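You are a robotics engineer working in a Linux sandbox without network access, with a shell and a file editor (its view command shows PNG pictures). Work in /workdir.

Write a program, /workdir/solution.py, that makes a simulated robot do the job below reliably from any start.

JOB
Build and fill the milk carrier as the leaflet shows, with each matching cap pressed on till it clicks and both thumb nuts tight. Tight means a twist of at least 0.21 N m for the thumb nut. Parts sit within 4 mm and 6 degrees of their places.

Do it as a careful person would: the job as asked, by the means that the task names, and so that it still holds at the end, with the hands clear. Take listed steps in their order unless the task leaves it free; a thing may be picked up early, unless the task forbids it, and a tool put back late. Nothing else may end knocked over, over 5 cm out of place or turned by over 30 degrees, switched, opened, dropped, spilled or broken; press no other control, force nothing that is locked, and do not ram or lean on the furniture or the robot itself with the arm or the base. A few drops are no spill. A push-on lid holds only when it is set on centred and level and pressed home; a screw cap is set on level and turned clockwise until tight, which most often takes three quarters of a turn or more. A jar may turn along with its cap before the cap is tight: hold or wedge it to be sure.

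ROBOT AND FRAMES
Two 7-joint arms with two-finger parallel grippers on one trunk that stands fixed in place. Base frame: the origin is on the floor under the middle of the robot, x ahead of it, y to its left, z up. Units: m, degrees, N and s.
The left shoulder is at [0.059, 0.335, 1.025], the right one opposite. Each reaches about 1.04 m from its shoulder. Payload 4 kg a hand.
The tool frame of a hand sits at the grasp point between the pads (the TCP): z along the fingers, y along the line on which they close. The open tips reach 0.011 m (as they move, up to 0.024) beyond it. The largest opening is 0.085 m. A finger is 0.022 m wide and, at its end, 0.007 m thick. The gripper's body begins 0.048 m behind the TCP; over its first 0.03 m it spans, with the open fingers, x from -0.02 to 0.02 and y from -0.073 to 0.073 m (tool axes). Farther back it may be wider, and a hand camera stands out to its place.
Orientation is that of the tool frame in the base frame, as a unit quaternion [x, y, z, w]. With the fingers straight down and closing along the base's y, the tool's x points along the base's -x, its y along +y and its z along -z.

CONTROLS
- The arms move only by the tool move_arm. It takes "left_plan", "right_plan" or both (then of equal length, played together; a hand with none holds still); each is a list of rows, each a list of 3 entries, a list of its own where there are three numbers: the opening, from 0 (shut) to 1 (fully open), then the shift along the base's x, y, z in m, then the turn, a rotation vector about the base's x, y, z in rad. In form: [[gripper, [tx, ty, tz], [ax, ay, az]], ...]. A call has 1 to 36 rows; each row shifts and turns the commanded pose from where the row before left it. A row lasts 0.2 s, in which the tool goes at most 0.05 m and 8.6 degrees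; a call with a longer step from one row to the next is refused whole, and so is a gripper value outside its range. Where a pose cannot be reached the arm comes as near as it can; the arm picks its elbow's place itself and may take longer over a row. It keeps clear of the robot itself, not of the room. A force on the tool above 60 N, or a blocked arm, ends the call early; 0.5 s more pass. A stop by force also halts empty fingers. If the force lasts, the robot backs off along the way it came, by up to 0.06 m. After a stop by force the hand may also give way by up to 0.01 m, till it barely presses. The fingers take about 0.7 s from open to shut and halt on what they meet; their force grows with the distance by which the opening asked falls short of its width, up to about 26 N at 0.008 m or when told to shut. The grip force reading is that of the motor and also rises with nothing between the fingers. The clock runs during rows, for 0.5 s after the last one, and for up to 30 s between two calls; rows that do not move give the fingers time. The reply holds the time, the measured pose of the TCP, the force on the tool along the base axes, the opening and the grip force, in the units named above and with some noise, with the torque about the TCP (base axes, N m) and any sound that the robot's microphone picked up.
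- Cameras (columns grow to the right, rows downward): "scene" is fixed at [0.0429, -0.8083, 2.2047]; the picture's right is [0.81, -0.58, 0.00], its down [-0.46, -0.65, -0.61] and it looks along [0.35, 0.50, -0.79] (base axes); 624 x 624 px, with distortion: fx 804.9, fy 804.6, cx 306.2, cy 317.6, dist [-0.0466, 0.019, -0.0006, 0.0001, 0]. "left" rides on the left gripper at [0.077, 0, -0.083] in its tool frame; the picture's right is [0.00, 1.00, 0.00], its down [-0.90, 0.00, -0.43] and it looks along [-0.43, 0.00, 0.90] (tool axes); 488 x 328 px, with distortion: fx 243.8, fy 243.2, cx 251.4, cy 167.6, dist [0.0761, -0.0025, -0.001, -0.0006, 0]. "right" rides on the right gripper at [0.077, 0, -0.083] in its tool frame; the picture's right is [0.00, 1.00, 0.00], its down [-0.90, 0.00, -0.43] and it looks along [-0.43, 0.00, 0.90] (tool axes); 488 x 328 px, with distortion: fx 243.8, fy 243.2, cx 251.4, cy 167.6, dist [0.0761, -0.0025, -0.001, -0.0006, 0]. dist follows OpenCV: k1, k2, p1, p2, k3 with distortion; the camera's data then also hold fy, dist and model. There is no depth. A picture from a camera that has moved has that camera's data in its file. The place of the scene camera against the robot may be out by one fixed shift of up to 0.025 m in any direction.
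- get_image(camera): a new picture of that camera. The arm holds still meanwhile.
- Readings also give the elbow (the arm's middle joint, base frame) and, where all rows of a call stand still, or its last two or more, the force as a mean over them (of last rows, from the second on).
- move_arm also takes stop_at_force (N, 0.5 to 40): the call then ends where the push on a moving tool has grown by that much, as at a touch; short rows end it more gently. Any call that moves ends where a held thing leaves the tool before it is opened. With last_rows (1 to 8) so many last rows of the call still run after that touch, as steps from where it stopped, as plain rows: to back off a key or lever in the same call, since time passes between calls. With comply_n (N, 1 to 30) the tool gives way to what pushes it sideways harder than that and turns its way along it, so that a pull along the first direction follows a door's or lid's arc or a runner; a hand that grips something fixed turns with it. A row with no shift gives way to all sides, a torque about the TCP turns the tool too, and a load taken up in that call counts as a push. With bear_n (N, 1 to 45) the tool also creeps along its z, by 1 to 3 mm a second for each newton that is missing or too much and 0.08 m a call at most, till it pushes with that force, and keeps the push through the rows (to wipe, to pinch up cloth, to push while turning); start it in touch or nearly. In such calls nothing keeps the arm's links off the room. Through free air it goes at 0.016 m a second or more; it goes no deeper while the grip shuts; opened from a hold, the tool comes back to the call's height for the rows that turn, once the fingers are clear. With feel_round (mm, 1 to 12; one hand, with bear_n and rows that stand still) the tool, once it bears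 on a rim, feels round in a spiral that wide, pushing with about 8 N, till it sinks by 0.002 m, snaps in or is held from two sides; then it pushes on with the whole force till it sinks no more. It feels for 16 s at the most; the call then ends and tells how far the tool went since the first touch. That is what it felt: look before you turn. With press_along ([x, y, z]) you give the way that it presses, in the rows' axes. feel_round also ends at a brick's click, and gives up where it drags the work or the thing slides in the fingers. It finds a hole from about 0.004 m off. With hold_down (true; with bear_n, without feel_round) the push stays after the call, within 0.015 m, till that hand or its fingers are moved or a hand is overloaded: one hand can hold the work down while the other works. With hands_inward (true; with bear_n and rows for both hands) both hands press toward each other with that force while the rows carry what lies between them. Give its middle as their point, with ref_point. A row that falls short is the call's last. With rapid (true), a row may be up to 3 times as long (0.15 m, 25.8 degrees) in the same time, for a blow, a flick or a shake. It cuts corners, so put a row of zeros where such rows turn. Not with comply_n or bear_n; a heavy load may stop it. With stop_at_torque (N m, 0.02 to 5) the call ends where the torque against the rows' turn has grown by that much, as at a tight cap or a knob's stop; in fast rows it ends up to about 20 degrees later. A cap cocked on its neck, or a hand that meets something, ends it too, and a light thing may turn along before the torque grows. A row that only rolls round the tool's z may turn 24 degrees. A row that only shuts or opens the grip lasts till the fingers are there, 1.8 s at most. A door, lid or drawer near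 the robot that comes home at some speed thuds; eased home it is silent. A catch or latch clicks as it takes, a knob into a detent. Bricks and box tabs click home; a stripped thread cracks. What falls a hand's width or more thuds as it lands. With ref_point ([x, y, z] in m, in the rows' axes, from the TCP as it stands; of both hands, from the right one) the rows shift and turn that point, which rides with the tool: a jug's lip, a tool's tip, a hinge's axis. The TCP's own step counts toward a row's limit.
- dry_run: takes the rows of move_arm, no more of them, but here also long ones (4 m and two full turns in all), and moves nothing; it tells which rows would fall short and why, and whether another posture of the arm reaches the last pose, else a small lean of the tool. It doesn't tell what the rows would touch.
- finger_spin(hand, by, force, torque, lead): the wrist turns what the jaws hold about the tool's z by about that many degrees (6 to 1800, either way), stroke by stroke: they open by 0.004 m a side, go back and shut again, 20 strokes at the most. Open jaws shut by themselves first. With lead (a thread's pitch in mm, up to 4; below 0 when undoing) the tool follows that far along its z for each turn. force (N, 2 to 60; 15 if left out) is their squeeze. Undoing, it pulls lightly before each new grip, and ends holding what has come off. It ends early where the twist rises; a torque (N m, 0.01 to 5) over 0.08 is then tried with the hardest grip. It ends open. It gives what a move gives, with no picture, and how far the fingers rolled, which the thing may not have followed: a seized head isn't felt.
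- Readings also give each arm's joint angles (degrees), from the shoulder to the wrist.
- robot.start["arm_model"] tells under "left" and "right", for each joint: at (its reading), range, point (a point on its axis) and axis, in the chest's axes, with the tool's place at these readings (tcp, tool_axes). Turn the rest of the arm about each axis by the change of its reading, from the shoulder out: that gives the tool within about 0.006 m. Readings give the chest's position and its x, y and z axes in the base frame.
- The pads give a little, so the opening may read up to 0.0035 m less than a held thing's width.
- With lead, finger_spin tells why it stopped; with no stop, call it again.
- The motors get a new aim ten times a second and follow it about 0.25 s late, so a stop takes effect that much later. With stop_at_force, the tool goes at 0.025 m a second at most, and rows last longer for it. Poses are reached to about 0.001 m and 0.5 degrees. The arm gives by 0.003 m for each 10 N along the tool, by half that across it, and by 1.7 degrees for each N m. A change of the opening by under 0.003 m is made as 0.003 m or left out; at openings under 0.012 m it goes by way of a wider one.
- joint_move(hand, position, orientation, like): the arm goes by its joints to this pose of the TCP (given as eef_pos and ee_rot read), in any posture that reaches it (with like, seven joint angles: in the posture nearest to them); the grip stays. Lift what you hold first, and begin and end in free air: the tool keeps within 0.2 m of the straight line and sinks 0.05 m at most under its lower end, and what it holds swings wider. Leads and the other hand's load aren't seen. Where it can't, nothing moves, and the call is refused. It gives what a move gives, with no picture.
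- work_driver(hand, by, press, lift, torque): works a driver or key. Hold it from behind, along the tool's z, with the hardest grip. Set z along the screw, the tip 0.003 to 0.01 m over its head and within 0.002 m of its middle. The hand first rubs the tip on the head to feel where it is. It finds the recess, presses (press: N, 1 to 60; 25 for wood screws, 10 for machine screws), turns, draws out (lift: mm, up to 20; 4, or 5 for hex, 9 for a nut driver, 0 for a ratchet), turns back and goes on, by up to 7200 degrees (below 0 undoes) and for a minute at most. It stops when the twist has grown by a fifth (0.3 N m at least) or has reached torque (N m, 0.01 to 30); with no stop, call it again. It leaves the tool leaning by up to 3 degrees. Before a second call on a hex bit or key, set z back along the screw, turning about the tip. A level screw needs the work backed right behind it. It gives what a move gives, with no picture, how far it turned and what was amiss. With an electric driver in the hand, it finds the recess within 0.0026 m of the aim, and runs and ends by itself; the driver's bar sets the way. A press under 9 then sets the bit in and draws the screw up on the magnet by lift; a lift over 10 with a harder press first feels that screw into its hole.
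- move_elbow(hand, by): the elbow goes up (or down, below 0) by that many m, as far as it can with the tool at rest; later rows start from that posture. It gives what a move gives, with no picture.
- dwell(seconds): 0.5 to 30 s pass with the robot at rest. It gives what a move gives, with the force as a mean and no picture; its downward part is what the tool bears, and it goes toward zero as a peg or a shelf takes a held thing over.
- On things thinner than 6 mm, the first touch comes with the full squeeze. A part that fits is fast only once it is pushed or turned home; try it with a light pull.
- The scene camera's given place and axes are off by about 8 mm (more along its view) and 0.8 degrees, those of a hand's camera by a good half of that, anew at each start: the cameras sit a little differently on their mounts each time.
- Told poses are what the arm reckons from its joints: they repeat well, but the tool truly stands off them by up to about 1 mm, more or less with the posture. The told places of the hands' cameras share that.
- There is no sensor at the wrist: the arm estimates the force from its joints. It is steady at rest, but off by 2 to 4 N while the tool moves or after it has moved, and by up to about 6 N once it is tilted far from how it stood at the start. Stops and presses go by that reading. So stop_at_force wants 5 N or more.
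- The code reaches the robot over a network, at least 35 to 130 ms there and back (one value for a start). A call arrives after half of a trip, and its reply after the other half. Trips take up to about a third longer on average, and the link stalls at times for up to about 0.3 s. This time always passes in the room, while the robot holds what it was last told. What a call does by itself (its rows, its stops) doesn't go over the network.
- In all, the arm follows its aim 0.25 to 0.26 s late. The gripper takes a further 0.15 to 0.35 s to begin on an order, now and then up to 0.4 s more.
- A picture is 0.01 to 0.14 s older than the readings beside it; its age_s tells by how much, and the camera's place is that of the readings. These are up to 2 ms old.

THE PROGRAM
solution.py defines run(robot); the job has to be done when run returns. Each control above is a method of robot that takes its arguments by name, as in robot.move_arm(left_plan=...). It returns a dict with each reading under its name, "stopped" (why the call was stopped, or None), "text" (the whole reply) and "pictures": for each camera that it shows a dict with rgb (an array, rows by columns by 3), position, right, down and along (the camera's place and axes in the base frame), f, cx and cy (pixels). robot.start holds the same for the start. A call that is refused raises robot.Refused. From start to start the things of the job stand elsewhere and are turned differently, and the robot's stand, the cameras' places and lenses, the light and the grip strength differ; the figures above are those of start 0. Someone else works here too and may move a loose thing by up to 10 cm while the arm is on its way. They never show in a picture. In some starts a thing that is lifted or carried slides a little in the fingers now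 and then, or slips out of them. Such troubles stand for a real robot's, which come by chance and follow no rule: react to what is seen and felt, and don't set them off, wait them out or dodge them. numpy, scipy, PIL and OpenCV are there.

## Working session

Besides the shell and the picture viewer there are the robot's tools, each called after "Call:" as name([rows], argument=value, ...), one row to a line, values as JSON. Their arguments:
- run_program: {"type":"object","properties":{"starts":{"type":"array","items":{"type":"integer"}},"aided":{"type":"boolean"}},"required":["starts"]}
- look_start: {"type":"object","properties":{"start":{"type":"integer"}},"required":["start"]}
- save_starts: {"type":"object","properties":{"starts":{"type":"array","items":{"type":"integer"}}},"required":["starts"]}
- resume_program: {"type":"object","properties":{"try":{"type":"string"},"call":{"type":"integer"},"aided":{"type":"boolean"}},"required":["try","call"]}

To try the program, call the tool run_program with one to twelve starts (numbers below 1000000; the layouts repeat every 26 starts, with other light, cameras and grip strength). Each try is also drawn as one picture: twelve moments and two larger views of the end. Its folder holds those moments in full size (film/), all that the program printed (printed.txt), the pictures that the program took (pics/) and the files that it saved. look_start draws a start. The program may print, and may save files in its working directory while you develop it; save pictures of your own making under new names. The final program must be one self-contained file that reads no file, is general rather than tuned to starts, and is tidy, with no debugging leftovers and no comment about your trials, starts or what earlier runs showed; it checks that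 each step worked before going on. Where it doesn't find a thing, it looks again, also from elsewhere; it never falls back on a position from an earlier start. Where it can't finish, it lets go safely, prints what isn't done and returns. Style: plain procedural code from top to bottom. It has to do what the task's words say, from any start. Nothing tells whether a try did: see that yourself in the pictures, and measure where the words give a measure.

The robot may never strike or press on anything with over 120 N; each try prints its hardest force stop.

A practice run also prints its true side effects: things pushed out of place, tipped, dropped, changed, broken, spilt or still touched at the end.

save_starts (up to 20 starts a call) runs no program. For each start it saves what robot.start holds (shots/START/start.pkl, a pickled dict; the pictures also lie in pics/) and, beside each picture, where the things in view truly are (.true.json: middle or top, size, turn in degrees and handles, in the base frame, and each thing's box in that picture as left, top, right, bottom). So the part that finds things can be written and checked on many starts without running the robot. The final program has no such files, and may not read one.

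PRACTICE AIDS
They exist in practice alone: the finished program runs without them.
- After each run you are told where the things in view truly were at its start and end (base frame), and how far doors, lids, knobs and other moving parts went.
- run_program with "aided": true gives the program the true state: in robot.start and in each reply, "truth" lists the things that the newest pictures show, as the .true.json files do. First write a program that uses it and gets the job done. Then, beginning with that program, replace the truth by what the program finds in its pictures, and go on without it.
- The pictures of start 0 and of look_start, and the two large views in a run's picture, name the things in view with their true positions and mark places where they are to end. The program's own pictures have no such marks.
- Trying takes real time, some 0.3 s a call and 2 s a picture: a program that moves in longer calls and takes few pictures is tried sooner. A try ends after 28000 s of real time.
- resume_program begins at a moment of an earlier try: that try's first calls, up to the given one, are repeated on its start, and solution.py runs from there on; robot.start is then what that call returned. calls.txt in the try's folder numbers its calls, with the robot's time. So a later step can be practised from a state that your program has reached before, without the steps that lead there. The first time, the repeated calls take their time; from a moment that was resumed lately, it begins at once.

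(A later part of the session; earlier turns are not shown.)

```bash
cd /workdir && cat src/d_plan.py src/e_look.py | tail -c +29400; cat src/f_handle.py
```

```text
# ---------------------------------------------------------------- taking and putting down

def apart(first, second):
    """The distance and the angle between two frames."""
    step = np.linalg.inv(first) @ second
    return np.linalg.norm(step[:3, 3]), np.linalg.norm(cv2.Rodrigues(step[:3, :3])[0])


def aim_at(side, where):
    """The pose for a tool frame near the hand's present one."""
    return pose_of(side, where, HANDS[side]["aim"][3])


def close_in(name, side, grip):
    """Bring the open hand over the thing, looking on the way. Returns whether the thing is still where it was."""
    width, spare = HANDS[side]["hold"][:2]
    before = THINGS[name]["at"]
    hover = pose_of(side, backed(before @ grip, HOVER))
    rise = CRUISE + 0.01 - lowest(hover, hand_boxes(width))[0]
    if rise > 0.02:
        travel(side, within_reach(side, hover + rise * UP), width + 2 * spare)
        if refresh([snap(side)]):
            return False
    travel(side, hover, width + 2 * spare)
    views = [snap(side)]
    if not locate(THINGS[name]["on"] or name, views):
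        find_again(THINGS[name]["on"] or name)
        return False
    shift, turn = apart(before, THINGS[name]["at"])
    return shift < 0.006 and turn < 6 * DEG and not refresh(views)


def between_pads(side, name, planned):
    """A thing's frame in the tool frame, once the pads have centred and squared it."""
    grip = np.linalg.inv(tool(side)) @ THINGS[name]["at"]
    square = np.eye(4)
    square[:3, :3] = cv2.Rodrigues(np.cross(grip[:3, :3] @ planned[:3, 1], [0, 1, 0]))[0]
    grip = square @ grip
    return frame(y=-placed(grip, planned[:3, 3])[1]) @ grip


def let_go(side):
    """Open the fingers a little and draw the hand back along them."""
    width, spare = HANDS[side]["hold"][:2]
    HANDS[side]["holds"] = None
    move(side, opening=max(width + 2 * spare, 0.0125), rest=2)
    move(side, aim_at(side, backed(frame_of(HANDS[side]["aim"]), HOVER)), step=0.01, rest=1)


def take(name, chosen):
    """Pick a thing up as planned. Returns whether it is in the hand."""
    side, grip = chosen["side"], chosen["grip"]
    HANDS[side]["hold"] = chosen["hold"]
    if not close_in(name, side, grip):
        return False
    at = THINGS[name]["at"] @ grip
    stopped = move(side, aim_at(side, backed(at, 0.8 * HOVER)), aim_at(side, at), step=0.005, rest=1, stop_at_force=8)
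    if not stopped:
        move(side, opening=0.0, rest=2)
    if stopped or not is_held(side):
        let_go(side)
        return False
    HANDS[side].update(holds=name, grip=between_pads(side, name, grip), source=THINGS[name]["at"])
    THINGS[name]["on"] = None
    move(side, HANDS[side]["aim"] + chosen["hold"].lift * UP, step=0.005, stop_at_force=20)
    check_held(side)
    return True


def holding_at(side, where):
    """The pose that brings the held thing to this frame."""
    return pose_of(side, where @ np.linalg.inv(HANDS[side]["grip"]))


def look_at_load(side, view):
    """Take from the view whether the held thing has slid along the fingers or turned between the pads.

    Of the flat boards and the bar the camera sees only the top, which doesn't tell; they right themselves as they go in.
    """
    name, hand = HANDS[side]["holds"], HANDS[side]
    seen = None if THINGS[name]["kind"] in PLAIN else trace(dict(view, rim=-30), name, 0.001)
    if not seen:
        return
    lever = max(0.03, 0.6 * np.linalg.norm(hand["grip"][:3, 3]))
    slips = np.array(list(itertools.product(np.arange(-20, 35) * 0.0005, np.arange(-0.25, 0.25, 0.0005 / lever), np.arange(-2, 3) * 0.0005)))
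    steps = np.tile(np.eye(4), (len(slips), 1, 1))
    steps[:, :3, :3] = Rotation.from_rotvec(slips[:, 1:2] * [0, 1, 0]).as_matrix()
    steps[:, :3, 3] = slips[:, [2, 1, 0]] * [1, 0, 1] + [0, 0, 0.012] - 0.012 * steps[:, :3, 2]
    points = placed(hand["grip"], seen["points"])
    moves = np.array([shifts(seen, view["tool"] @ step @ hand["grip"]) for step in (frame(z=0.002), frame(tilt=(0, 0.002 / lever)))])
    weights = np.minimum(np.abs(moves).max(0) / 2, 1) ** 2
    if THINGS[name]["kind"] == "end board":
        weights *= np.abs(seen["normal"][:, 1]) > 0.7
    use = weights > 0.1
    merit = np.concatenate([edge_match(view, view["tool"] @ some, points[use], seen["normal"][use], weights[use]) for some in np.array_split(steps, 20)])
    sizes = np.abs(slips * [1, lever, 1])
    best = np.argmax(merit - np.minimum(sizes[:, :2], 0.003).sum(1) * 30 - sizes @ [3, 3, 30])
    if sizes[best, :2].max() > 0.0017 and merit[best] > merit[sizes[:, :2].max(1) < 0.0006].max() + 0.16:
        hand["grip"] = steps[best] @ hand["grip"]
        THINGS[name]["at"] = view["tool"] @ hand["grip"]


def put_down(side, spot):
    name = HANDS[side]["holds"]
    travel(side, holding_at(side, frame(z=0.035) @ spot))
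    look_at_load(side, snap(side))
    move(side, holding_at(side, frame(z=0.008) @ spot), step=0.004, stop_at_force=8)
    move(side, holding_at(side, frame(z=-0.0015) @ spot), step=0.002, stop_at_force=8)
    let_go(side)
    THINGS[name]["at"] = spot
    views = [snap(side)]
    if not locate(name, views):
        find_settled(name, views)


def recover(name, side):
    """Find a thing again that has left the fingers."""
    let_go(side)
    find_settled(name, [snap(side)])


def finished(floor):
    """The boxes of the carrier with all its boards, standing there."""
    boards = [seat @ KINDS[of_kind]["boxes"] for of_kind, seats in SEATS.items() if of_kind not in LOOSE for seat in seats]
    return floor @ np.concatenate([KINDS["floor"]["boxes"], *boards])


def surroundings(floor):
    """The boxes of the fixed things and of the carrier, once it is built there."""
    return np.concatenate([boxes_of(["table", "leaflet", "rack"]), finished(floor)])


def free_spots(name, keep_clear):
    """Places on the open table for a loose thing, those with room around them and near the arms first."""
    model, table, views = model_of(name), THINGS["table"]["at"], STATE["survey"]
    yaws = np.arange(0, min(model["symmetry"], np.pi) or 0.1, 30 * DEG)
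    spots = np.array([table @ frame(x, -y, model["height"] - TABLE, yaw) for x in np.arange(0.04, 0.4, 0.02) for y in np.arange(0.08, 1.1, 0.02) for yaw in yaws])
    distance = np.min([np.linalg.norm(spots[:, :2, 3] - HANDS[side]["shoulder"][:2], axis=1) for side in STATE["sides"]], axis=0)
    spots, distance = spots[distance < 0.82], distance[distance < 0.82]
    around = np.abs(model["boxes"][0, [0, 1], [0, 1]]).max() if not model["symmetry"] else model["boxes"][0, [0, 1], [0, 1]]
    hits, shown = probe(views, [cover_map(view, []) for view in views], probes((GREY, oblong(*(around + np.full(2, 0.02))), 0)),
                        np.column_stack([spots[:, :2, 3], np.full(len(spots), TABLE), np.arctan2(spots[:, 1, 0], spots[:, 0, 0])]), False)
    inside = np.linalg.inv(table) @ spots @ model["boxes"][0]
    on_table = ((hits > 0.3 * shown).all(1) | (inside[:, 1, 3] > -0.7)) & (inside[:, 0, 3] - np.abs(inside[:, 0, :3]).sum(1) > 0.015)
    spots, distance = spots[on_table], distance[on_table]
    fixed = np.concatenate([boxes_but(name, "table"), boxes_of(["table"])[:1], keep_clear])
    free = np.concatenate([gaps(spots[first:first + 300, None] @ model["boxes"][:4], fixed, 0.07) for first in range(0, len(spots), 300)])
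    merit = free - 0.25 * np.maximum(np.abs(distance - 0.56) - 0.1, 0) - 0.02 * np.linalg.norm(spots[:, :2, 3] - THINGS[name]["at"][:2, 3], axis=1)
    return [spots[i] for i in np.argsort(-merit) if free[i] > 0.015]


def plan_aside(name, floor, keep_clear, seats):
    """A plan that moves a loose thing to a spot from which it can go to one of the seats, once the carrier stands at `floor`."""
    of_kind, where, others = THINGS[name]["kind"], THINGS[name]["at"], boxes_but(name, "floor")
    later = np.concatenate([surroundings(floor), others[gaps(others[:, None], keep_clear) > 0.012]])
    if plan(of_kind, where, [[where]], boxes_but(name)):
        for spot in free_spots(name, np.concatenate([finished(floor), keep_clear]))[:240:2]:
            chosen = plan(of_kind, where, [[frame(z=0.035) @ spot, spot]], boxes_but(name))
            onward = chosen and plan_seating(of_kind, spot, seats or SEATS[of_kind], floor, later)
            if onward and onward["merit"] > 0.01:
                return chosen
    return None


def set_aside(name, floor, keep_clear=NOTHING, seats=None, depth=0):
    """Move a loose thing to a better spot. If its neighbours are in the hand's way, they are moved first."""
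    of_kind = THINGS[name]["kind"]
    for _ in range(5):
        where, chosen = THINGS[name]["at"], plan_aside(name, floor, keep_clear, seats)
        try:
            if chosen and take(name, chosen):
                return put_down(chosen["side"], chosen["way"][-1])
        except Dropped as dropped:
            recover(*dropped.args)
        if not chosen:
            near = [each for each in loose_things() if each != name and gaps(boxes_of([name])[None], boxes_of([each]), 0.08)[0] < 0.08]
            if not near or depth > 1:
                break
            tallest = max(near, key=lambda each: np.ptp(model_of(each)["edges"][:, 2]) - apart(where, THINGS[each]["at"])[0])
            set_aside(tallest, floor, keep_clear, depth=depth + 1)
    raise Trouble(f"the {of_kind} could not be moved to a better place")


# ---------------------------------------------------------------- making room to work

def ease_of_bar(where, later):
    """How well the bar can be taken from there."""
    chosen = plan_seating("bar", where, SEATS["bar"], THINGS["floor"]["at"], later) or plan("bar", where, [[where]], later)
    return chosen["merit"] if chosen else -1.0


def drawings(where, later):
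    """Ways to draw the bar along its y, about pivots on its axis: how well it can be taken after each, and its frames."""
    for pivot in (10, 0.25, -0.25, 0.12, -0.12):
        for distance in np.arange(0.01, min(0.2, 0.6 * abs(pivot)), 0.01):
            frames = np.array([where @ frame(pivot, yaw=-part / pivot) @ frame(-pivot) for part in np.linspace(0, distance, 6)])
            if gaps(frames[None, -1:] @ KINDS["bar"]["boxes"], later[later[:, 2, 3] > TABLE])[0] < 0.004:
                break
            ease = ease_of_bar(frames[-1], later)
            yield ease - 0.02 * distance, frames, RAKE
            if ease > 0.015:
                break


def pushings(where, later):
    """The same for ways to push it along its length, to where it can then be drawn."""
    for distance in (-0.15, -0.1, -0.05, 0.05, 0.1, 0.15):
        frames = np.array([where @ frame(part) for part in np.linspace(0, distance, 6)])
        if gaps(frames[None, 1:] @ KINDS["bar"]["boxes"], later[later[:, 2, 3] > TABLE])[0] > -0.004:
            yield max([-1.0] + [way[0] for way in drawings(frames[-1], later)]) - 0.003 - 0.02 * abs(distance), frames, 0.0


def sliding_path(side, frames, opening, fixed):
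    """Poses that lead the bar through the frames, with open fingers behind it or shut ones at its end; None if there is no room."""
    best, most = None, 0.0015
    way = np.array([0, 1] if opening else [np.sign((np.linalg.inv(frames[0]) @ frames[-1])[0, 3]), 0])
    frames = [frames[0] @ frame(*-0.006 * way), *frames, frames[-1] @ frame(*-0.004 * way)]
    for place, first, last in itertools.product((0, -0.02, 0.02) if opening else (-0.133 * way[0],), range(10, 46, 5), range(0, 41, 10)):
        stops = []
        for where, lean in zip(frames, np.array([first, *np.linspace(first, last, len(frames) - 2), last]) * DEG):
            behind = way[1] * (0.0085 + 0.011 * np.tan(lean) + 0.011 * np.cos(lean))
            stops.append(tips_at(where @ frame(place, -behind, 0.003 + 0.011 * np.sin(lean), -90 * DEG), lean, opening))
        path = poses_of(side, np.array([backed(stops[0], HOVER), *stops, backed(stops[-1], HOVER)]))
        inside = reach(side, path).min()
        if inside > 0.002:
            merit = min(room(path, hand_boxes(opening), fixed, 0.004).min(), inside) - 0.001 * first * DEG - 0.002 * abs(place)
            if merit > most:
                best, most = path, merit
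    return best


def choose_slide(name, ways, least):
    """The best of the ways that a hand can follow: the loose things in its way, the bar's frames, the hand, its path and its opening."""
    options = []
    for merit, frames, opening in ways:
        in_way = [each for each in loose_things() if each != name and gaps(boxes_of([each])[None], frames @ KINDS["bar"]["boxes"][0])[0] < 0.012]
        if merit > least:
            options.append((merit - 0.003 * len(in_way), in_way, frames, opening))
    for _, in_way, frames, opening in sorted(options, key=lambda option: -option[0])[:15]:
        for side in by_distance(frames[-1, :3, 3], STATE["sides"]):
            path = sliding_path(side, frames, opening, boxes_but(name, *in_way))
            if path is not None:
                return in_way, frames, side, path, opening
    return None


def draw_in(name, later):
    """Where the bar lies too far off to be taken, slide it nearer with the finger tips."""
    for _ in range(8):
        if THINGS[name]["at"][:2, 1] @ THINGS[name]["at"][:2, 3] > 0:
            THINGS[name]["at"] = THINGS[name]["at"] @ frame(yaw=np.pi)
        where = THINGS[name]["at"]
        ease = ease_of_bar(where, later)
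        slide = ease < 0.01 and (choose_slide(name, drawings(where, later), max(ease, 0) + 0.003)
                                 or ease < 0.004 and choose_slide(name, pushings(where, later), max(ease, -0.003)))
        if not slide:
            return
        in_way, frames, side, path, opening = slide
        if in_way:
            set_aside(in_way[0], THINGS["floor"]["at"], frames @ KINDS["bar"]["boxes"][0])
            continue
        travel(side, path[0], opening)
        views = [snap(side)]
        if locate(name, views) and apart(where, THINGS[name]["at"])[0] < 0.004:
            move(side, *path[1:-1], step=0.005, turn=3 * DEG, stop_at_force=10)
            move(side, aim_at(side, backed(frame_of(HANDS[side]["aim"]), HOVER)), step=0.01, rest=1)
            THINGS[name]["at"], views = frames[-1], [snap(side)]
        if not locate(name, views):
            find_again(name)


def is_workable(floor):
    """Whether the arms reach every seat of the boards and nuts with the floor standing there."""
    for of_kind in ("end board", "side board", "nut"):
        for seat in SEATS[of_kind]:
            sources = [floor @ seat] if of_kind == "nut" else [THINGS["rack"]["at"] @ frame(0, y, z) for _, k, y, z in RACK if k == of_kind]
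            chosen = plan_seating(of_kind, sources[0], [seat], floor, NOTHING)
            if not chosen or chosen["merit"] < 0.014:
                return False
    return True


def working_place():
    """Where the floor is to stand: where it is, or else near the table's front edge, beside the rack."""
    floor, table = THINGS["floor"]["at"], THINGS["table"]["at"]
    if is_workable(floor):
        return floor
    beside = (np.linalg.inv(table) @ THINGS["rack"]["at"])[1, 3] - 0.2
    places = [table @ frame(0.12, beside - shift, 0.016, 4 * DEG) for shift in np.arange(0, 0.12, 0.005)]
    return next(place for place in places if gaps((place @ KINDS["floor"]["boxes"])[None], boxes_of(["rack"]))[0] > 0.02)


def floor_path(goal, count):
    start = THINGS["floor"]["at"]
    turn = wrapped(yaw_of(goal) - yaw_of(start))
    return np.array([frame(*(start[:3, 3] + t * (goal - start)[:3, 3]), yaw_of(start) + t * turn) for t in np.linspace(0, 1, count)])


def shift_floor(goal):
    """Take the floor by its two rods and carry it to the goal, just above the table."""
    views = watch(THINGS["floor"]["at"][:3, 3], 0.33)
    if not locate("floor", views):
        return find_again("floor")
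    if refresh(views):
        return
    grips, costs = grips_of(HOLDS["floor"][0])
    path, holds = floor_path(goal, 28), {}
    for side, y in zip(SIDES, (ROD, -ROD)):
        options, HANDS[side]["hold"] = frame(0, y) @ grips, HOLDS["floor"][0]
        merit = rate(side, HOLDS["floor"][0], path[[0, -1]] @ options[:, None], 0, boxes_but(*members("floor"))) - costs
        if not np.isfinite(merit.max()):
            raise Trouble("the rods of the floor are out of reach")
        holds[side] = options[np.argmax(merit)]
    for side in by_distance(HANDS["left"]["aim"]):
        go(side, pose_of(side, backed(path[0] @ holds[side], HOVER)), 0.026)
    if locate("floor", [snap(side) for side in SIDES]) and apart(path[0], THINGS["floor"]["at"])[0] < 0.006:
        path = floor_path(goal, 28)
        stopped = [move(side, aim_at(side, path[0] @ holds[side]), step=0.005, stop_at_force=8) for side in SIDES]
        if not any(stopped):
            for side in SIDES:
                HANDS[side]["opening"] = 0.0
            play({side: np.tile(HANDS[side]["aim"], (6, 1)) for side in SIDES})
            if all(is_held(side) for side in SIDES):
                lifted = np.array([frame(z=0.003) @ path[0], *(frame(z=0.006) @ path), frame(z=0.003) @ path[-1], path[-1], path[-1]])
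                play({side: np.vstack([HANDS[side]["aim"], poses_of(side, lifted @ holds[side])]) for side in SIDES}, stop_at_force=25)
                left, right = (placed(tool(side) @ np.linalg.inv(holds[side]), [0, y, 0]) for side, y in zip(SIDES, (ROD, -ROD)))
                set_frame("floor", frame(*(left + right)[:2] / 2, TABLE + 0.016, np.arctan2((right - left)[0], (left - right)[1])))
        for side in SIDES:
            let_go(side)
        locate("floor", [snap(side) for side in SIDES])


def make_room():
    """Move the floor to where the arms can work on it, and move the loose things that would be out of their reach."""
    goal = working_place()
    for _ in range(4):
        if apart(goal, THINGS["floor"]["at"])[0] < 0.008:
            break
        swept = floor_path(goal, 6) @ KINDS["floor"]["boxes"][0]
        for name in loose_things():
            if gaps(boxes_of([name])[None], swept)[0] < 0.012:
                set_aside(name, goal, swept)
        shift_floor(goal)
    floor = THINGS["floor"]["at"]
    later = np.concatenate([surroundings(floor), [floor @ box(-0.055, 0.055, -0.07, 0.07, 0, 0.145)]])
    for name in loose_things():
        of_kind, where = THINGS[name]["kind"], THINGS[name]["at"]
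        if of_kind == "bar":
            draw_in(name, later)
        elif not plan(of_kind, where, [[where]], later, np.arange(-30, 31, 5)):
            set_aside(name, floor)
```

```bash
cd /workdir && cat src/g_build.py; cat dev/hooks.py dev/wrapper.py dev/fd.py dev/x2.py dev/off.py
```

```text
# ---------------------------------------------------------------- building

TAPS = [(0, 0), (0, 0.8), (0, -0.8), (1.3, 0), (-1.3, 0), (0, 1.6), (0, -1.6), (1.3, 0.8), (-1.3, -0.8), (1.3, -0.8), (-1.3, 0.8),
        (2.6, 0), (-2.6, 0), (0, 2.4), (0, -2.4)]
TIGHT = 0.3


def held_at(side):
    return THINGS[HANDS[side]["holds"]]["at"]


def steer(side, where):
    """Bring the held part to this frame, going by the arm's readings."""
    for _ in range(4):
        now = held_at(side)
        shift, turn = where[:3, 3] - now[:3, 3], apart(now, where)[1]
        if np.linalg.norm(shift * [1, 1, 0.3]) < 0.00045 and turn < 0.45 * DEG:
            return
        aim, step = HANDS[side]["aim"], where @ np.linalg.inv(now) if turn > 0.3 * DEG else frame(*shift)
        share = 1.0 if np.linalg.norm(shift) > 0.002 else 0.6
        if move(side, aim + share * (aim_at(side, step @ frame_of(aim)) - aim), step=0.004, turn=3 * DEG, stop_at_force=8):
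            return


def line_up(side, base, where):
    """Hold the part at this frame on the base, going by what the camera sees of both. Returns whether the carrier is where it was."""
    views = [snap(side)]
    look_at_load(side, views[0])
    if not locate("floor", views):
        find_again("floor")
        return False
    if base != "floor":
        locate(base, views, (0.002,))
    steer(side, THINGS[base]["at"] @ where)
    return True


def height_over(side, seat):
    return held_at(side)[2, 3] - seat[2, 3]


def lower(side, seat, height, force=8):
    """Lower the held part to this height over its seat. Returns the height that it came to."""
    move(side, HANDS[side]["aim"] - UP * (height_over(side, seat) - height), step=0.004, rest=1, stop_at_force=force)
    check_held(side)
    return height_over(side, seat)


def tap_in(side, seat, goal, slack):
    """Lower the held part to a height over its seat, and feel for the way by light taps where it catches."""
    caught, tap = lower(side, seat, goal - 0.001), 0
    while caught > goal + slack:
        if tap == len(TAPS):
            return False
        move(side, HANDS[side]["aim"] + 0.003 * UP, step=0.003)
        steer(side, seat @ frame(*np.array(TAPS[tap]) / 1000, caught + 0.002))
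        height = lower(side, seat, goal - 0.001, 8 if tap else 14)
        caught, tap = (height, 0) if height < caught - 0.0025 else (caught, tap + 1)
    return True


def push_home(side, seat):
    """Push the held part down into its seat. It may have slid down in the fingers, so it is in once it has passed the last place where it can catch."""
    if not tap_in(side, seat, 0.0, {"end board": 0.006, "nut": 0.008, "bar": 0.012}.get(THINGS[HANDS[side]["holds"]]["kind"], 0.024)):
        return False
    lower(side, seat, -0.012, 10)
    return True


def press_on(side, seat):
    """Set the held cap on its bottle and press it. Returns whether it clicked."""
    clicks = STATE["clicks"]
    lower(side, seat, -0.004)
    if STATE["clicks"] == clicks:
        lower(side, seat, -0.02, 35)
    return STATE["clicks"] > clicks


def spin(side, name, degrees, torque):
    """Turn the nut between the fingers. Returns whether the twist rose to the torque."""
    HANDS[side].update(holds=None, opening=0.042)
    reply = take_reply(STATE["robot"].finger_spin(hand=side, by=degrees, force=15, torque=torque, lead=1.0))
    HANDS[side]["aim"] = read_pose(side)
    height = (np.linalg.inv(THINGS["floor"]["at"]) @ THINGS[name]["at"])[2, 3]
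    THINGS[name]["at"] = frame(z=-min(reply["fingers rolled"] / 360000, height - 0.176)) @ THINGS[name]["at"]
    return "torque asked" in str(reply["stopped"])


def tighten(name):
    """Run a started nut down and make it tight."""
    where = THINGS[name]["at"]
    chosen = plan("nut", where, [[where]], boxes_but(name, "floor"), (0,))
    if not chosen:
        raise Trouble("a thumb nut is out of reach")
    side = chosen["side"]
    HANDS[side]["hold"] = chosen["hold"]
    travel(side, pose_of(side, backed(where @ chosen["grip"], HOVER)), 0.042)
    if not locate("floor", [snap(side)]):
        raise Trouble("the carrier is not where it was")
    move(side, aim_at(side, THINGS[name]["at"] @ chosen["grip"] @ frame(z=-0.002)), step=0.005, rest=1, stop_at_force=8)
    tight = any(spin(side, name, 1080, TIGHT) for _ in range(3))
    let_go(side)
    if not tight:
        raise Trouble("a thumb nut did not come tight")


def insert(side, base, way):
    """Lead the held part along its way on the base and make it fast. Returns whether it got there."""
    of_kind = THINGS[HANDS[side]["holds"]]["kind"]
    travel(side, holding_at(side, THINGS[base]["at"] @ way[0]))
    if not line_up(side, base, way[0]):
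        return False
    for where in way[1:-1]:
        move(side, holding_at(side, THINGS[base]["at"] @ where), step=0.004, turn=4 * DEG, stop_at_force=8)
        check_held(side)
        if not line_up(side, base, where):
            return False
    if of_kind == "short divider":
        if not (tap_in(side, THINGS[base]["at"] @ way[-1], 0.046, 0.008) and line_up(side, base, way[-1] @ frame(z=0.045))):
            return False
    return (press_on if of_kind == "cap" else push_home)(side, THINGS[base]["at"] @ way[-1])


def withdraw(side, base, way):
    """Lift the held part back along its way."""
    for where in THINGS[base]["at"] @ way[-2::-1]:
        if where[2, 3] > held_at(side)[2, 3]:
            move(side, HANDS[side]["aim"] + UP * (where - held_at(side))[2, 3], step=0.004, stop_at_force=25)
            move(side, holding_at(side, where), step=0.004, turn=4 * DEG, stop_at_force=8)
    check_held(side)


def is_at(name, where):
    """Whether a thing is at this frame, as nearly as the leaflet asks."""
    step = np.linalg.inv(where) @ THINGS[name]["at"]
    symmetry = model_of(name)["symmetry"]
    return max(np.linalg.norm(step[:2, 3]), abs(step[2, 3])) < 0.004 and (not symmetry or abs(wrapped(yaw_of(step), symmetry)) < 5 * DEG)


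def bring(name, side, base, way):
    """Put the held part in its place, let it go and look at it. Returns whether it went in; if not, it is put back."""
    of_kind = THINGS[name]["kind"]
    for _ in range(2):
        if insert(side, base, way):
            THINGS[name].update(on="floor", at=THINGS[base]["at"] @ way[-1])
            if of_kind == "nut":
                spin(side, name, 900, 0.08)
            let_go(side)
            views = [snap(side)]
            locate("floor", views)
            if not (locate(name, views, (0.003,)) and is_at(name, THINGS[base]["at"] @ way[-1])):
                find_settled(name, views)
            return True
        withdraw(side, base, way)
    put_down(side, HANDS[side]["source"])
    return False


def seat_part(of_kind, seat, paint=None, base="floor"):
    """Bring a part of this kind, and of this colour, to its seat on the base."""
    for _ in range(10):
        names = [name for name, thing in THINGS.items() if thing["kind"] == of_kind and thing["on"] != "floor" and thing.get("paint") == paint]
        where, went_in = THINGS[base]["at"], False
        options = [(plan_seating(of_kind, THINGS[name]["at"], [seat], where, boxes_but(name)), name) for name in names]
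        chosen, name = max(options, key=lambda option: option[0]["merit"] if option[0] else -np.inf)
        try:
            if chosen:
                went_in = take(name, chosen) and bring(name, chosen["side"], base, np.linalg.inv(where) @ chosen["way"])
            elif of_kind == "bar" and not plan(of_kind, THINGS[name]["at"], [[THINGS[name]["at"]]], boxes_but(name)):
                draw_in(name, boxes_but(name))
            else:
                set_aside(name, THINGS["floor"]["at"], seats=[np.linalg.inv(THINGS["floor"]["at"]) @ where @ seat])
        except Dropped as dropped:
            recover(*dropped.args)
            went_in = of_kind not in ("cap", "nut")
        if went_in:
            THINGS[name]["on"] = "floor" if is_at(name, THINGS[base]["at"] @ seat) else None
        if THINGS[name]["on"] == "floor":
            return
    raise Trouble(f"the {of_kind} could not be seated")


def steps():
    """The leaflet's steps after the floor, in their order."""
    for of_kind in ("end board", "long divider", "side board", "short divider", "block"):
        for seat in SEATS[of_kind]:
            yield of_kind, seat
    for x, y, paint in BOTTLE_SEATS:
        yield "bottle", frame(x, y), paint
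    for name in named("bottle"):
        yield "cap", frame(z=0.128), THINGS[name]["paint"], name
    for of_kind in ("bar", "nut"):
        for seat in SEATS[of_kind]:
            yield of_kind, seat


def build():
    """Do the steps that are left. Both nuts are started before either is tightened, so that the bar stays level."""
    for step in itertools.islice(steps(), len(members("floor")) - 1, None):
        seat_part(*step)
    first, second = sorted(named("nut"), key=lambda name: apart(tool("left"), THINGS[name]["at"])[0])
    for name in (first, second, first):
        tighten(name)


def clear_hands():
    """Put back what a hand still holds, and draw both hands back."""
    for side in sorted(SIDES, key=lambda side: not HANDS[side]["holds"]):
        try:
            if HANDS[side]["holds"]:
                put_down(side, HANDS[side]["source"])
            park(side)
        except Dropped as dropped:
            recover(*dropped.args)
            park(side)


def give_up(reason):
    """Lower what is still held until it rests, let it go and tell what is left to do."""
    for side, hand in HANDS.items():
        if hand["holds"]:
            move(side, hand["aim"] + UP * (TABLE - hand["aim"][2]), step=0.004, stop_at_force=8)
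            let_go(side)
        if hand["aim"][2] < 1.05:
            move(side, within_reach(side, hand["aim"] + UP * (1.05 - hand["aim"][2])), step=0.005, stop_at_force=8)
    seated = [THINGS[name]["kind"] for name in members("floor")[1:]]
    left = [f"{len(seats) - seated.count(of_kind)} x {of_kind}" for of_kind, seats in SEATS.items() if seated.count(of_kind) < len(seats)]
    print(f"Not finished: {reason}. Not in place: {', '.join(left) or 'nothing'}. The thumb nuts are not known to be tight.")


def run(robot):
    begin(robot)
    reason, done = None, False
    for _ in range(4):
        try:
            if "survey" in STATE:
                clear_hands()
                complete(STATE["survey"])
            else:
                survey()
            if not done:
                make_room()
                build()
                done = True
            return clear_hands()
        except (Trouble, robot.Refused) as trouble:
            reason = trouble
    if not done:
        give_up(reason)
# development hooks, exec'd after src in the same namespace
import time,pickle,os,sys,traceback
np.set_printoptions(precision=4,suppress=True,linewidth=200)
LOG=open('log.txt','w',buffering=1)
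MINWALL=[9];CALLS=[0];PICS=[0];VIEWS=[]
def log(*a): print(f"[{CALLS[0]} t{STATE['reply'].get('clock',0):.0f} p{PICS[0]}]",*a,file=LOG)
def r3(x,n=1): return np.round(np.asarray(x,float),n).tolist()
def fr(f): return f"{r3(f[:3,3]*1000)} rot{r3(Rotation.from_matrix(f[:3,:3]).as_rotvec()/DEG)}"
class Spy:
    def __init__(s,r): s._r=r;s.start=r.start;s.Refused=r.Refused
    def __getattr__(s,n):
        f=getattr(s._r,n)
        def g(**k):
            t=time.time();rep=f(**k);CALLS[0]+=1
            if n=='get_image': PICS[0]+=1
            elif n=='dry_run': pass
            else:
                opts={a:b for a,b in k.items() if 'plan' not in a};sides=[h for h in SIDES if h+'_plan' in k or k.get('hand')==h]
                extra={a:b for a,b in rep.items() if not a.startswith(('left','right','chest')) and a not in('text','pictures','truth','clock','stopped')}
                for h in sides:
                    w=''
                    if 'table' in THINGS: w=-placed(np.linalg.inv(THINGS['table']['at']),rep[h+'_elbow'])[1];MINWALL[0]=min(MINWALL[0],w);w=f"wall {w:.2f}"
                    print(f"   [{CALLS[0]} t{rep['clock']:.0f}] {n} {h} {len(k.get(h+'_plan',[]))} {opts} pos{r3(np.array(rep[h+'_eef_pos'])*1000)} F{r3(rep[h+'_ft_force'])} op{rep[h+'_opening']*1000:.1f} j{[round(a) for a in rep[h+'_joint angles']]} ez{rep[h+'_elbow'][2]:.2f} {w} {(rep['stopped'] or '')[:75]} {({a:b for a,b in extra.items() if not a.startswith('stopped')}) or ''}",file=LOG)
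            if 'truth' in rep: STATE['truth']=rep['truth']
            return rep
        return g
def overlay(v,names=None,z=2):
    im=cv2.resize(np.clip(v['image'][:,:,::-1]*1.2,0,255).astype(np.uint8),None,fx=z,fy=z,interpolation=cv2.INTER_CUBIC)
    for n in names or THINGS:
        s=trace(v,n,0.001)
        if not s: continue
        pl,w=peaks(s,np.zeros(len(s['pixels'])),1.5)
        for p,a,b in zip(s['pixels'],pl,w):
            cv2.circle(im,tuple((((p+.5)*z-.5)*16).astype(int).tolist()),14,(0,255,0) if b>.3 and abs(a)<.8 else (255,0,255),-1,cv2.LINE_AA,4)
    return im
def state(full=False):
    import copy
    return copy.deepcopy({'things':THINGS,'hands':{s:dict(h,hold=h['hold'] and tuple(h['hold'])) for s,h in HANDS.items()},'state':{k:v for k,v in STATE.items() if k not in('robot','reply') and (full or k!='survey')},'calls':CALLS[0],'pics':PICS[0]})
def checkpoint(tag=''):
    os.makedirs('ck',exist_ok=True);pickle.dump(state(True),open(f'ck/{CALLS[0]}.pkl','wb'));log('CHECKPOINT',CALLS[0],tag)
def restore(robot,path):
    c=pickle.load(open(path,'rb'));STATE.clear();STATE.update(c['state'],robot=robot,reply=robot.start);THINGS.clear();THINGS.update(c['things']);HANDS.update({s:dict(h,hold=h.get('hold') and Hold(*h['hold'])) for s,h in c['hands'].items()});CALLS[0]=c['calls'];PICS[0]=c['pics']
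_snap=snap
def snap(camera):
    v=_snap(camera);v['n']=PICS[0];os.makedirs('v',exist_ok=True)
    pickle.dump((dict(v,image=v['image'].astype(np.uint8)),state()),open(f"v/{PICS[0]}.pkl",'wb'));return v
def wrap(name,before=None,after=None):
    if name not in globals(): return
    f=globals()[name]
    def g(*a,**k):
        c=before(*a,**k) if before else None;t=time.process_time()
        r=f(*a,**k)
        if after: after(r,c,time.process_time()-t,*a,**k)
        return r
    globals()[name]=g
def _al(r,c,t,name,views,span,*a,**k):
    if a and len(a[0])==1: return
    if name!='trial' and len(views)<4 and STATE.get('ceiling')==CRUISE: log('align',name,[v.get('n') for v in views],span,'share %.2f'%r[0],'sig',r3(r[1]*1000,2),'d',fr(np.linalg.inv(c)@THINGS[name]['at']))
wrap('align',lambda name,*a,**k:THINGS[name]['at'].copy(),_al)
wrap('search',None,lambda r,c,t,k,n,*a,**kw:log('search',k,n,[r3(w[:2,3]*1000,0) for w in r],'%.1fs'%t))
wrap('plan',None,lambda r,c,t,n,*a,**kw:CPU.update(plan=CPU.get('plan',0)+t))
CPU={}
wrap('take',lambda n,r:log('TAKE',n,r['side'],round(r['merit']*1000,1),'grip',fr(r['grip']),'to',fr(r['way'][-1])),lambda r,*a:log('took',r))
wrap('set_aside',lambda n,*a,**k:log('SET ASIDE',n),lambda *a,**k:checkpoint_here('aside'))
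wrap('find_again',lambda n,*a:log('FIND AGAIN',n))
wrap('shift_floor',lambda g:log('SLIDE',fr(g)))
wrap('route',None,lambda r,c,t,*a:log('route %.1fs'%t) if t>1.5 else 0)
wrap('calibrate',None,lambda r,c,t,*a:log('mounts',[r3(HANDS[s]['mount']*1000) for s in SIDES]))
def truth_errors():
    out=[]
    for t in STATE.get('truth',STATE['robot'].start.get('truth',[])):
        for key,k in (('floor','floor'),('end b','end board'),('side b','side board'),('long','long divider'),('short','short divider'),('block','block'),('bottle','bottle'),('bar','bar'),('nut','nut')):
            if key in t['name']:
                c=[(placed(T['at'],[0,0.003 if k=='end board' else 0,0])[:2]-t['centre'][:2])*1000 for T in THINGS.values() if T['kind']==k]
                out.append(round(float(min(np.linalg.norm(c,axis=1))),1) if c else None)
    return out

def checkpoint_here(tag=''):
    take_reply(STATE['robot'].dwell(seconds=0.5));checkpoint(tag)
def guarded(f,*a):
    try: f(*a);return True
    except Exception:
        print('CRASH',traceback.format_exc()[-80:]);open("trace.txt","a").write(traceback.format_exc())
        try: checkpoint_here('failed');snap('scene')
        except Exception: pass
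wrap('seat_part',lambda k,s,*a:log('SEAT',k,fr(s)),lambda r,c,t,k,*a:checkpoint_here('seated '+k))
wrap('lower',None,lambda r,c,t,side,seat,*a:log('part',fr(np.linalg.inv(seat)@held_at(side))))
wrap('steer',None,lambda r,c,t,side,w:log('steered',fr(np.linalg.inv(w)@held_at(side))))

def _ll(r,c,t,side,view):
    d=np.linalg.inv(c)@HANDS[side]['grip']
    if np.abs(d-np.eye(4)).max()>1e-6: log('SLID',HANDS[side]['holds'],fr(d))
wrap('look_at_load',lambda side,v:HANDS[side]['grip'].copy(),_ll)

def _rec(name,side):
    log('DROPPED',name,fr(THINGS[name]['at']),'floor',fr(THINGS['floor']['at']),STATE['reply'].get('heard'));print('DROP',name,CALLS[0],'z',round((THINGS[name]['at'][2,3]-TABLE)*1000));checkpoint_here('dropped');snap('scene')
wrap('recover',_rec)
wrap('withdraw',lambda *a:(log('WITHDRAW'),print('WD',CALLS[0])))
wrap('find_again',lambda n,*a:print('FA',n,CALLS[0]))
wrap('find_settled',lambda n,*a:(log('FIND SETTLED',n),print('FS',n,CALLS[0])),lambda r,c,t,n,*a:log('settled',fr(THINGS[n]['at']),'%.0fs'%t))
wrap('put_down',lambda s,w:log('PUT DOWN',fr(w)))
wrap('survey',None,lambda *a:checkpoint_here('survey'))
wrap('make_room',None,lambda *a:checkpoint_here('room'))
wrap('tighten',None,lambda r,c,t,n:log('TIGHT',n))
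def _tr(s,*a):
    Exception.__init__(s,*a)
    if type(s) is Trouble:
        print('TROUBLE',CALLS[0],str(a[0])[:70]);log('TROUBLE',a[0]);open('trace.txt','a').write(''.join(traceback.format_stack()[-14:]));checkpoint('trouble')
Trouble.__init__=_tr
_run=run
def run(robot):
    robot=Spy(robot)
    if robot.start.get('clock',0)>1:
        begin(robot);restore(robot,open('/workdir/dev/resume.txt').read().strip());globals()['begin']=lambda r:None
        STATE.setdefault('clicks',0);STATE.setdefault('wall',THINGS['table']['at'])
        _ch=clear_hands
        def first(): globals()['clear_hands']=_ch
        globals()['clear_hands']=first
        if len(members('floor'))>1: globals()['make_room']=lambda:None
    guarded(_run,robot)
    print(CALLS,PICS,round(time.process_time()),'wall',round(MINWALL[0],2))
import sys;ARG=sys.argv[1:];exec(open('/workdir/dev/off.py').read())
SETS={'long':('025_start78',[42,43,44,47],'long divider'),'capA':('027_start79',range(39,44),'cap 1'),'capB':('027_start79',range(48,53),'cap 2'),
 'nut':('029_start79',range(39,44),'nut 1'),'block':('029_start79',range(48,53),'block 1'),'short':('029_start79',range(57,62),'short divider 1'),
 'side':('029_start79',range(66,71),'side board 1'),'end':('029_start79',range(74,79),'end board 1'),'bottle':('029_start79',range(82,87),'bottle 2')}
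def pts(r,z0,z1): return np.array([[*p,z] for p in circle(r,count=8) for z in (z0,z1)])
KINDS['cap']['painted']=pts(.016,.003,.013);KINDS['nut']['painted']=pts(.0115,.008,.014);KINDS['bottle']['painted']=pts(.021,.05,.077)
KINDS['block']['painted']=np.array([[*p,z] for p in oblong(.022,.009) for z in (.005,.035,.065,.094)])
FOUND={}
try: FOUND=pickle.load(open('/tmp/found.pkl','rb'))
except Exception: pass
def setup(key):
    run,ns,name=SETS[key];V=[loadv(run,n) for n in ns];loadv(run,ns[0])
    for k in list(SETS)[:list(SETS).index(key)]:
        if SETS[k][0]==run and k in FOUND: THINGS[SETS[k][2]]['at']=FOUND[k]
    return V,name
def crop(v,name,z=2,r=90):
    c=project(v,placed(THINGS[name]['at'],model_of(name)['edges'][:,:3].mean(0)))[0]
    r=int(np.clip(1.3*244*np.ptp(model_of(name)['edges'][:,:3],axis=0).max()/2/np.linalg.norm(eye_of(v)[:3,3]-THINGS[name]['at'][:3,3]),22,110));z=max(1,round(130/r))
    im=cv2.copyMakeBorder(overlay(v,[name],z),*[r*z]*4,0);x,y=(np.clip(c,0,[487,327])*z).astype(int)
    return cv2.resize(im[y:y+2*r*z,x:x+2*r*z],(260,260))
if __name__=='__main__':
  ims=[]
  for key in ARG or SETS:
    V,name=setup(key);t=time.process_time();model=model_of(name);known=boxes_but(name);mid=THINGS[name]['at'][:3,3];dice=np.random.default_rng(0)
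    V=[with_depths(v,known) for v in V];t1=time.process_time()-t
    tint={'cap':colours(THINGS[name].get('paint') or 'red'),'bottle':colours(THINGS[name].get('paint') or 'red'),'block':BLUE,'nut':colours('yellow','cream')}.get(THINGS[name]['kind'],0)
    if tint: F=frames_on_colour(model,tint,V,mid,0.2,dice)
    else: E=stray_edges(V,mid,0.25,known);F=frames_on_edges(model,E)
    t2=time.process_time()-t;n=len(F);F=likeliest(model,tint,V,F,known,dice);t3=time.process_time()-t
    print(key,n,'%.0f %.0f %.0f'%(t1,t2,t3),r3(likeness(model,tint,V,F,999),2),fr(F[0]),'tilt',r3(np.arccos(F[0][2,2])/DEG))
    THINGS[name]['at']=FOUND[key]=F[0];ims+=[crop(v,name) for v in V[:3]]
  pickle.dump(FOUND,open('/tmp/found.pkl','wb'));mont(ims,6,'/tmp/m.png',1)
def around(middle,d):
    az=azimuth(by_distance(middle,STATE['sides'])[0],middle)
    for h,l in ((0,26),(0,55),(80,52),(-80,52),(0,0)):
        try: watch(middle,d,az+h*DEG,lean=l*DEG)
        except Trouble: pass
def make_room():
    T=THINGS['table']['at'];out=[]
    def drop(*a):
        try: drop1(*a)
        except Trouble: out.append(a[0]+' T');clear_hands()
    def drop1(name,key,way,d=0.25):
        w=THINGS[name]['at'];k=THINGS[name]['kind']
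        c=plan(k,w,[[way(w)]],boxes_but(name))
        if not c or not take(name,c): out.append(name+' x');return
        s=c['side'];go(s,holding_at(s,c['way'][-1]))
        at=THINGS[name]['at'];HANDS[s]['holds']=None;move(s,opening=min(c['hold'].width+0.03,0.085),rest=4);h=STATE['reply'].get('heard')
        move(s,HANDS[s]['aim']+0.06*UP)
        snap('scene');snap(s)
        ts=[t for t in STATE.get('truth',[]) if key in t['name']]
        t=min(ts,key=lambda t:np.linalg.norm(np.array(t['centre'][:2])-at[:2,3])-0.002*t['tilt']) if ts else None
        log('TRUTH',name,t,h);m=np.array(t['centre'] if t else [*at[:2,3],TABLE])
        n0=PICS[0];STATE['ceiling']=TABLE+(0.22 if d>0.31 else 0.16);around(m,d);STATE['ceiling']=CRUISE
        log('SET',name,n0+1,PICS[0]);out.append((name,n0+1,PICS[0],t and t['tilt'],h))
        THINGS[name]['at']=frame(*m[:2],TABLE,yaw_of(at))
    tilt=lambda w,z,a,yaw=0:frame(*w[:2,3],z+TABLE,yaw)@frame(tilt=(0,a*DEG))@frame(yaw=yaw_of(w)-yaw)
    caps=sorted(named('cap'),key=lambda n:-THINGS[n]['at'][0,3]);bottles=sorted(named('bottle'),key=lambda n:-THINGS[n]['at'][0,3])
    F=THINGS['floor']['at'];R=THINGS['rack']['at']
    drop(max(named('nut'),key=lambda n:THINGS[n]['at'][0,3]),'nut',lambda w:tilt(w,0.1,-30))
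    drop(max(named('block'),key=lambda n:THINGS[n]['at'][0,3]),'block',lambda w:frame(z=0.03)@w@frame(tilt=(25*DEG,0)))
    drop('short divider 1','short',lambda w:F@frame(0.0,-0.04,0.12,40*DEG),0.3)
    drop('side board 1','side',lambda w:T@frame(0.11,-0.27,0.06,80*DEG,(10*DEG,0)),0.3)
    drop('end board 1','end',lambda w:R@frame(0,0.02,0.115,10*DEG),0.33)
    drop(bottles[0],'bottle',lambda w:tilt(w,0.025,-35))
    print(out);raise ValueError
import sys,os;sys.path.insert(0,'/workdir/dev');os.chdir('/tmp')
exec(open('/workdir/dev/head.py').read())
from mont import mont
class R0: start={}
def ck(run,n): restore(R0,f'/workdir/runs/{run}/ck/{n}.pkl')
def loadv(run,n):
    v,c=pickle.load(open(f'/workdir/runs/{run}/v/{n}.pkl','rb'));v['image']=v['image'].astype(np.float32);THINGS.clear();THINGS.update(c['things']);HANDS.update({s:dict(h,hold=h.get('hold') and Hold(*h['hold'])) for s,h in c['hands'].items()});STATE.update(c['state']);STATE['reply']={};return v
def top(extra=(),s=900):
    T=np.linalg.inv(THINGS['table']['at']);im=np.full((int(.62*s),int(1.2*s),3),60,np.uint8)
    def draw(B,col):
        for b in B:
            c=(T@b@np.array(list(itertools.product((-1,1),(-1,1),(-1,1),(1,)))).T).T
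            cv2.polylines(im,[cv2.convexHull(np.c_[-c[:,1]*s+20,(.6-c[:,0])*s].astype(np.int32))],True,col,1)
    for n,t in THINGS.items(): draw(boxes_of([n])[:4] if t['kind'] in LOOSE else boxes_of([n]),{'red':(0,0,255),'green':(0,255,0)}.get(t.get('paint'),(255,255,255)))
    for B,col in extra: draw(B,col)
    return im
def fix_old():
    for t in THINGS.values(): t.setdefault('on','floor' if t.get('seated') else None)
_lv=loadv
def loadv(run,n): v=_lv(run,n);fix_old();return v
_ck=ck
def ck(run,n): _ck(run,n);fix_old()
```

```bash
cd /workdir && ls runs | tr '\n' ' '; echo; for f in runs/*/log.txt; do grep -H -B7 DROPPED $f | grep -E "TAKE|took|DROPPED|left the tool" | cut -c1-210; done | tail -40
```

```text
003_start0 004_start0 005_start0 006_start0 007_start0 008_start0 009_start0 010_start1 010_start15 010_start2 010_start3 010_start8 011_start0 011_start15 011_start3 011_start8 012_start1 012_start10 012_start11 012_start12 012_start13 012_start14 012_start2 012_start4 012_start5 012_start6 012_start7 012_start9 013_start16 013_start17 013_start18 013_start19 013_start20 013_start21 013_start22 013_start23 013_start24 013_start25 013_start34 020_start0 020_start15 020_start8 024_start60 025_start78 025_start79 025_start81 025_start82 025_start83 025_start84 026_start82 027_start79 028_start79 029_start79 
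runs/025_start78/log.txt-[168 t305 p40] took True
runs/025_start78/log.txt-   [169 t307] move_arm left 9 {} pos[729.5, 274.0, 1094.1] F[1.2, -1.8, -1.7] op0.0 j7 -2.0 ez1.33 wall 0.28 stopped in row 9 (left hand): the held thing left the tool; the commanded p 
runs/025_start78/log.txt:[169 t307 p40] DROPPED long divider [753.5, 273.4, 1036.1] rot[-0.2, -10.5, -1.2] floor [604.5, 24.8, 756.0] rot[0.0, 0.0, 3.4] thud
runs/025_start78/log.txt-[210 t392 p53] took True
runs/025_start78/log.txt-   [211 t393] move_arm left 3 {} pos[541.9, 242.3, 800.9] F[0.9, -0.7, -1.1] op0.0 j7 7.5 ez1.35 wall 0.30 stopped in row 3 (left hand): the held thing left the tool; the commanded p 
runs/025_start78/log.txt:[211 t393 p53] DROPPED cap 1 [544.0, 241.7, 775.3] rot[-0.0, 0.0, 0.0] floor [604.5, 24.8, 756.0] rot[0.0, 0.0, 3.4] None
runs/025_start81/log.txt-   [302 t510] move_arm left 8 {} pos[581.8, -70.1, 1038.8] F[0.7, 0.4, -0.2] op0.0 j7 -33.7 ez1.31 wall 0.36 stopped in row 5 (left hand): the held thing left the tool; the commanded p 
runs/025_start81/log.txt:[302 t510 p61] DROPPED short divider 2 [614.5, -71.0, 987.3] rot[0.1, -9.4, -1.9] floor [614.2, -80.1, 756.0] rot[0.0, 0.0, -1.5] thud
runs/025_start82/log.txt-[388 t634 p80] took True
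runs/025_start82/log.txt-   [389 t635] move_arm right 31 {} pos[728.9, -327.6, 984.1] F[-0.2, -0.4, 0.6] op0.0 j7 -15.2 ez1.31 wall 0.94 stopped in row 3 (right hand): the held thing left the tool; the commande
runs/025_start82/log.txt:[389 t635 p80] DROPPED bottle 4 [740.1, -327.9, 838.8] rot[-0.1, -3.0, 0.1] floor [603.9, -38.6, 756.0] rot[0.0, 0.0, 3.6] None
runs/025_start82/log.txt-[453 t757 p94] took True
runs/025_start82/log.txt-   [454 t758] move_arm right 34 {} pos[532.1, -344.8, 943.4] F[0.0, -1.1, -1.2] op0.0 j7 -12.2 ez1.40 wall 0.93 stopped in row 2 (right hand): the held thing left the tool; the commande
runs/025_start82/log.txt:[454 t758 p94] DROPPED bottle 3 [533.2, -341.8, 795.8] rot[1.2, 0.3, -3.8] floor [604.2, -38.4, 756.0] rot[0.0, 0.0, 3.7] None
runs/025_start82/log.txt-[595 t993 p123] took True
runs/025_start82/log.txt-   [596 t996] move_arm right 20 {} pos[625.4, -279.1, 1005.2] F[0.1, -0.9, -0.8] op0.0 j7 -5.3 ez1.35 wall 0.89 stopped in row 10 (right hand): the held thing left the tool; the command
runs/025_start82/log.txt:[596 t996 p123] DROPPED nut 1 [626.3, -281.8, 977.9] rot[-5.6, -1.9, 0.5] floor [604.5, -37.9, 756.0] rot[0.0, 0.0, 3.2] thud
runs/025_start82/log.txt-   [647 t1133] move_arm left 3 {} pos[623.4, 315.7, 955.0] F[0.1, -0.1, 0.3] op0.0 j7 20.2 ez1.33 wall 0.18 stopped in row 3 (left hand): the held thing left the tool; the commanded p {
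runs/025_start82/log.txt:[647 t1133 p135] DROPPED nut 2 [621.1, 317.6, 929.3] rot[3.4, 5.4, -15.4] floor [603.4, -38.0, 756.0] rot[0.0, 0.0, 3.7] thud
```

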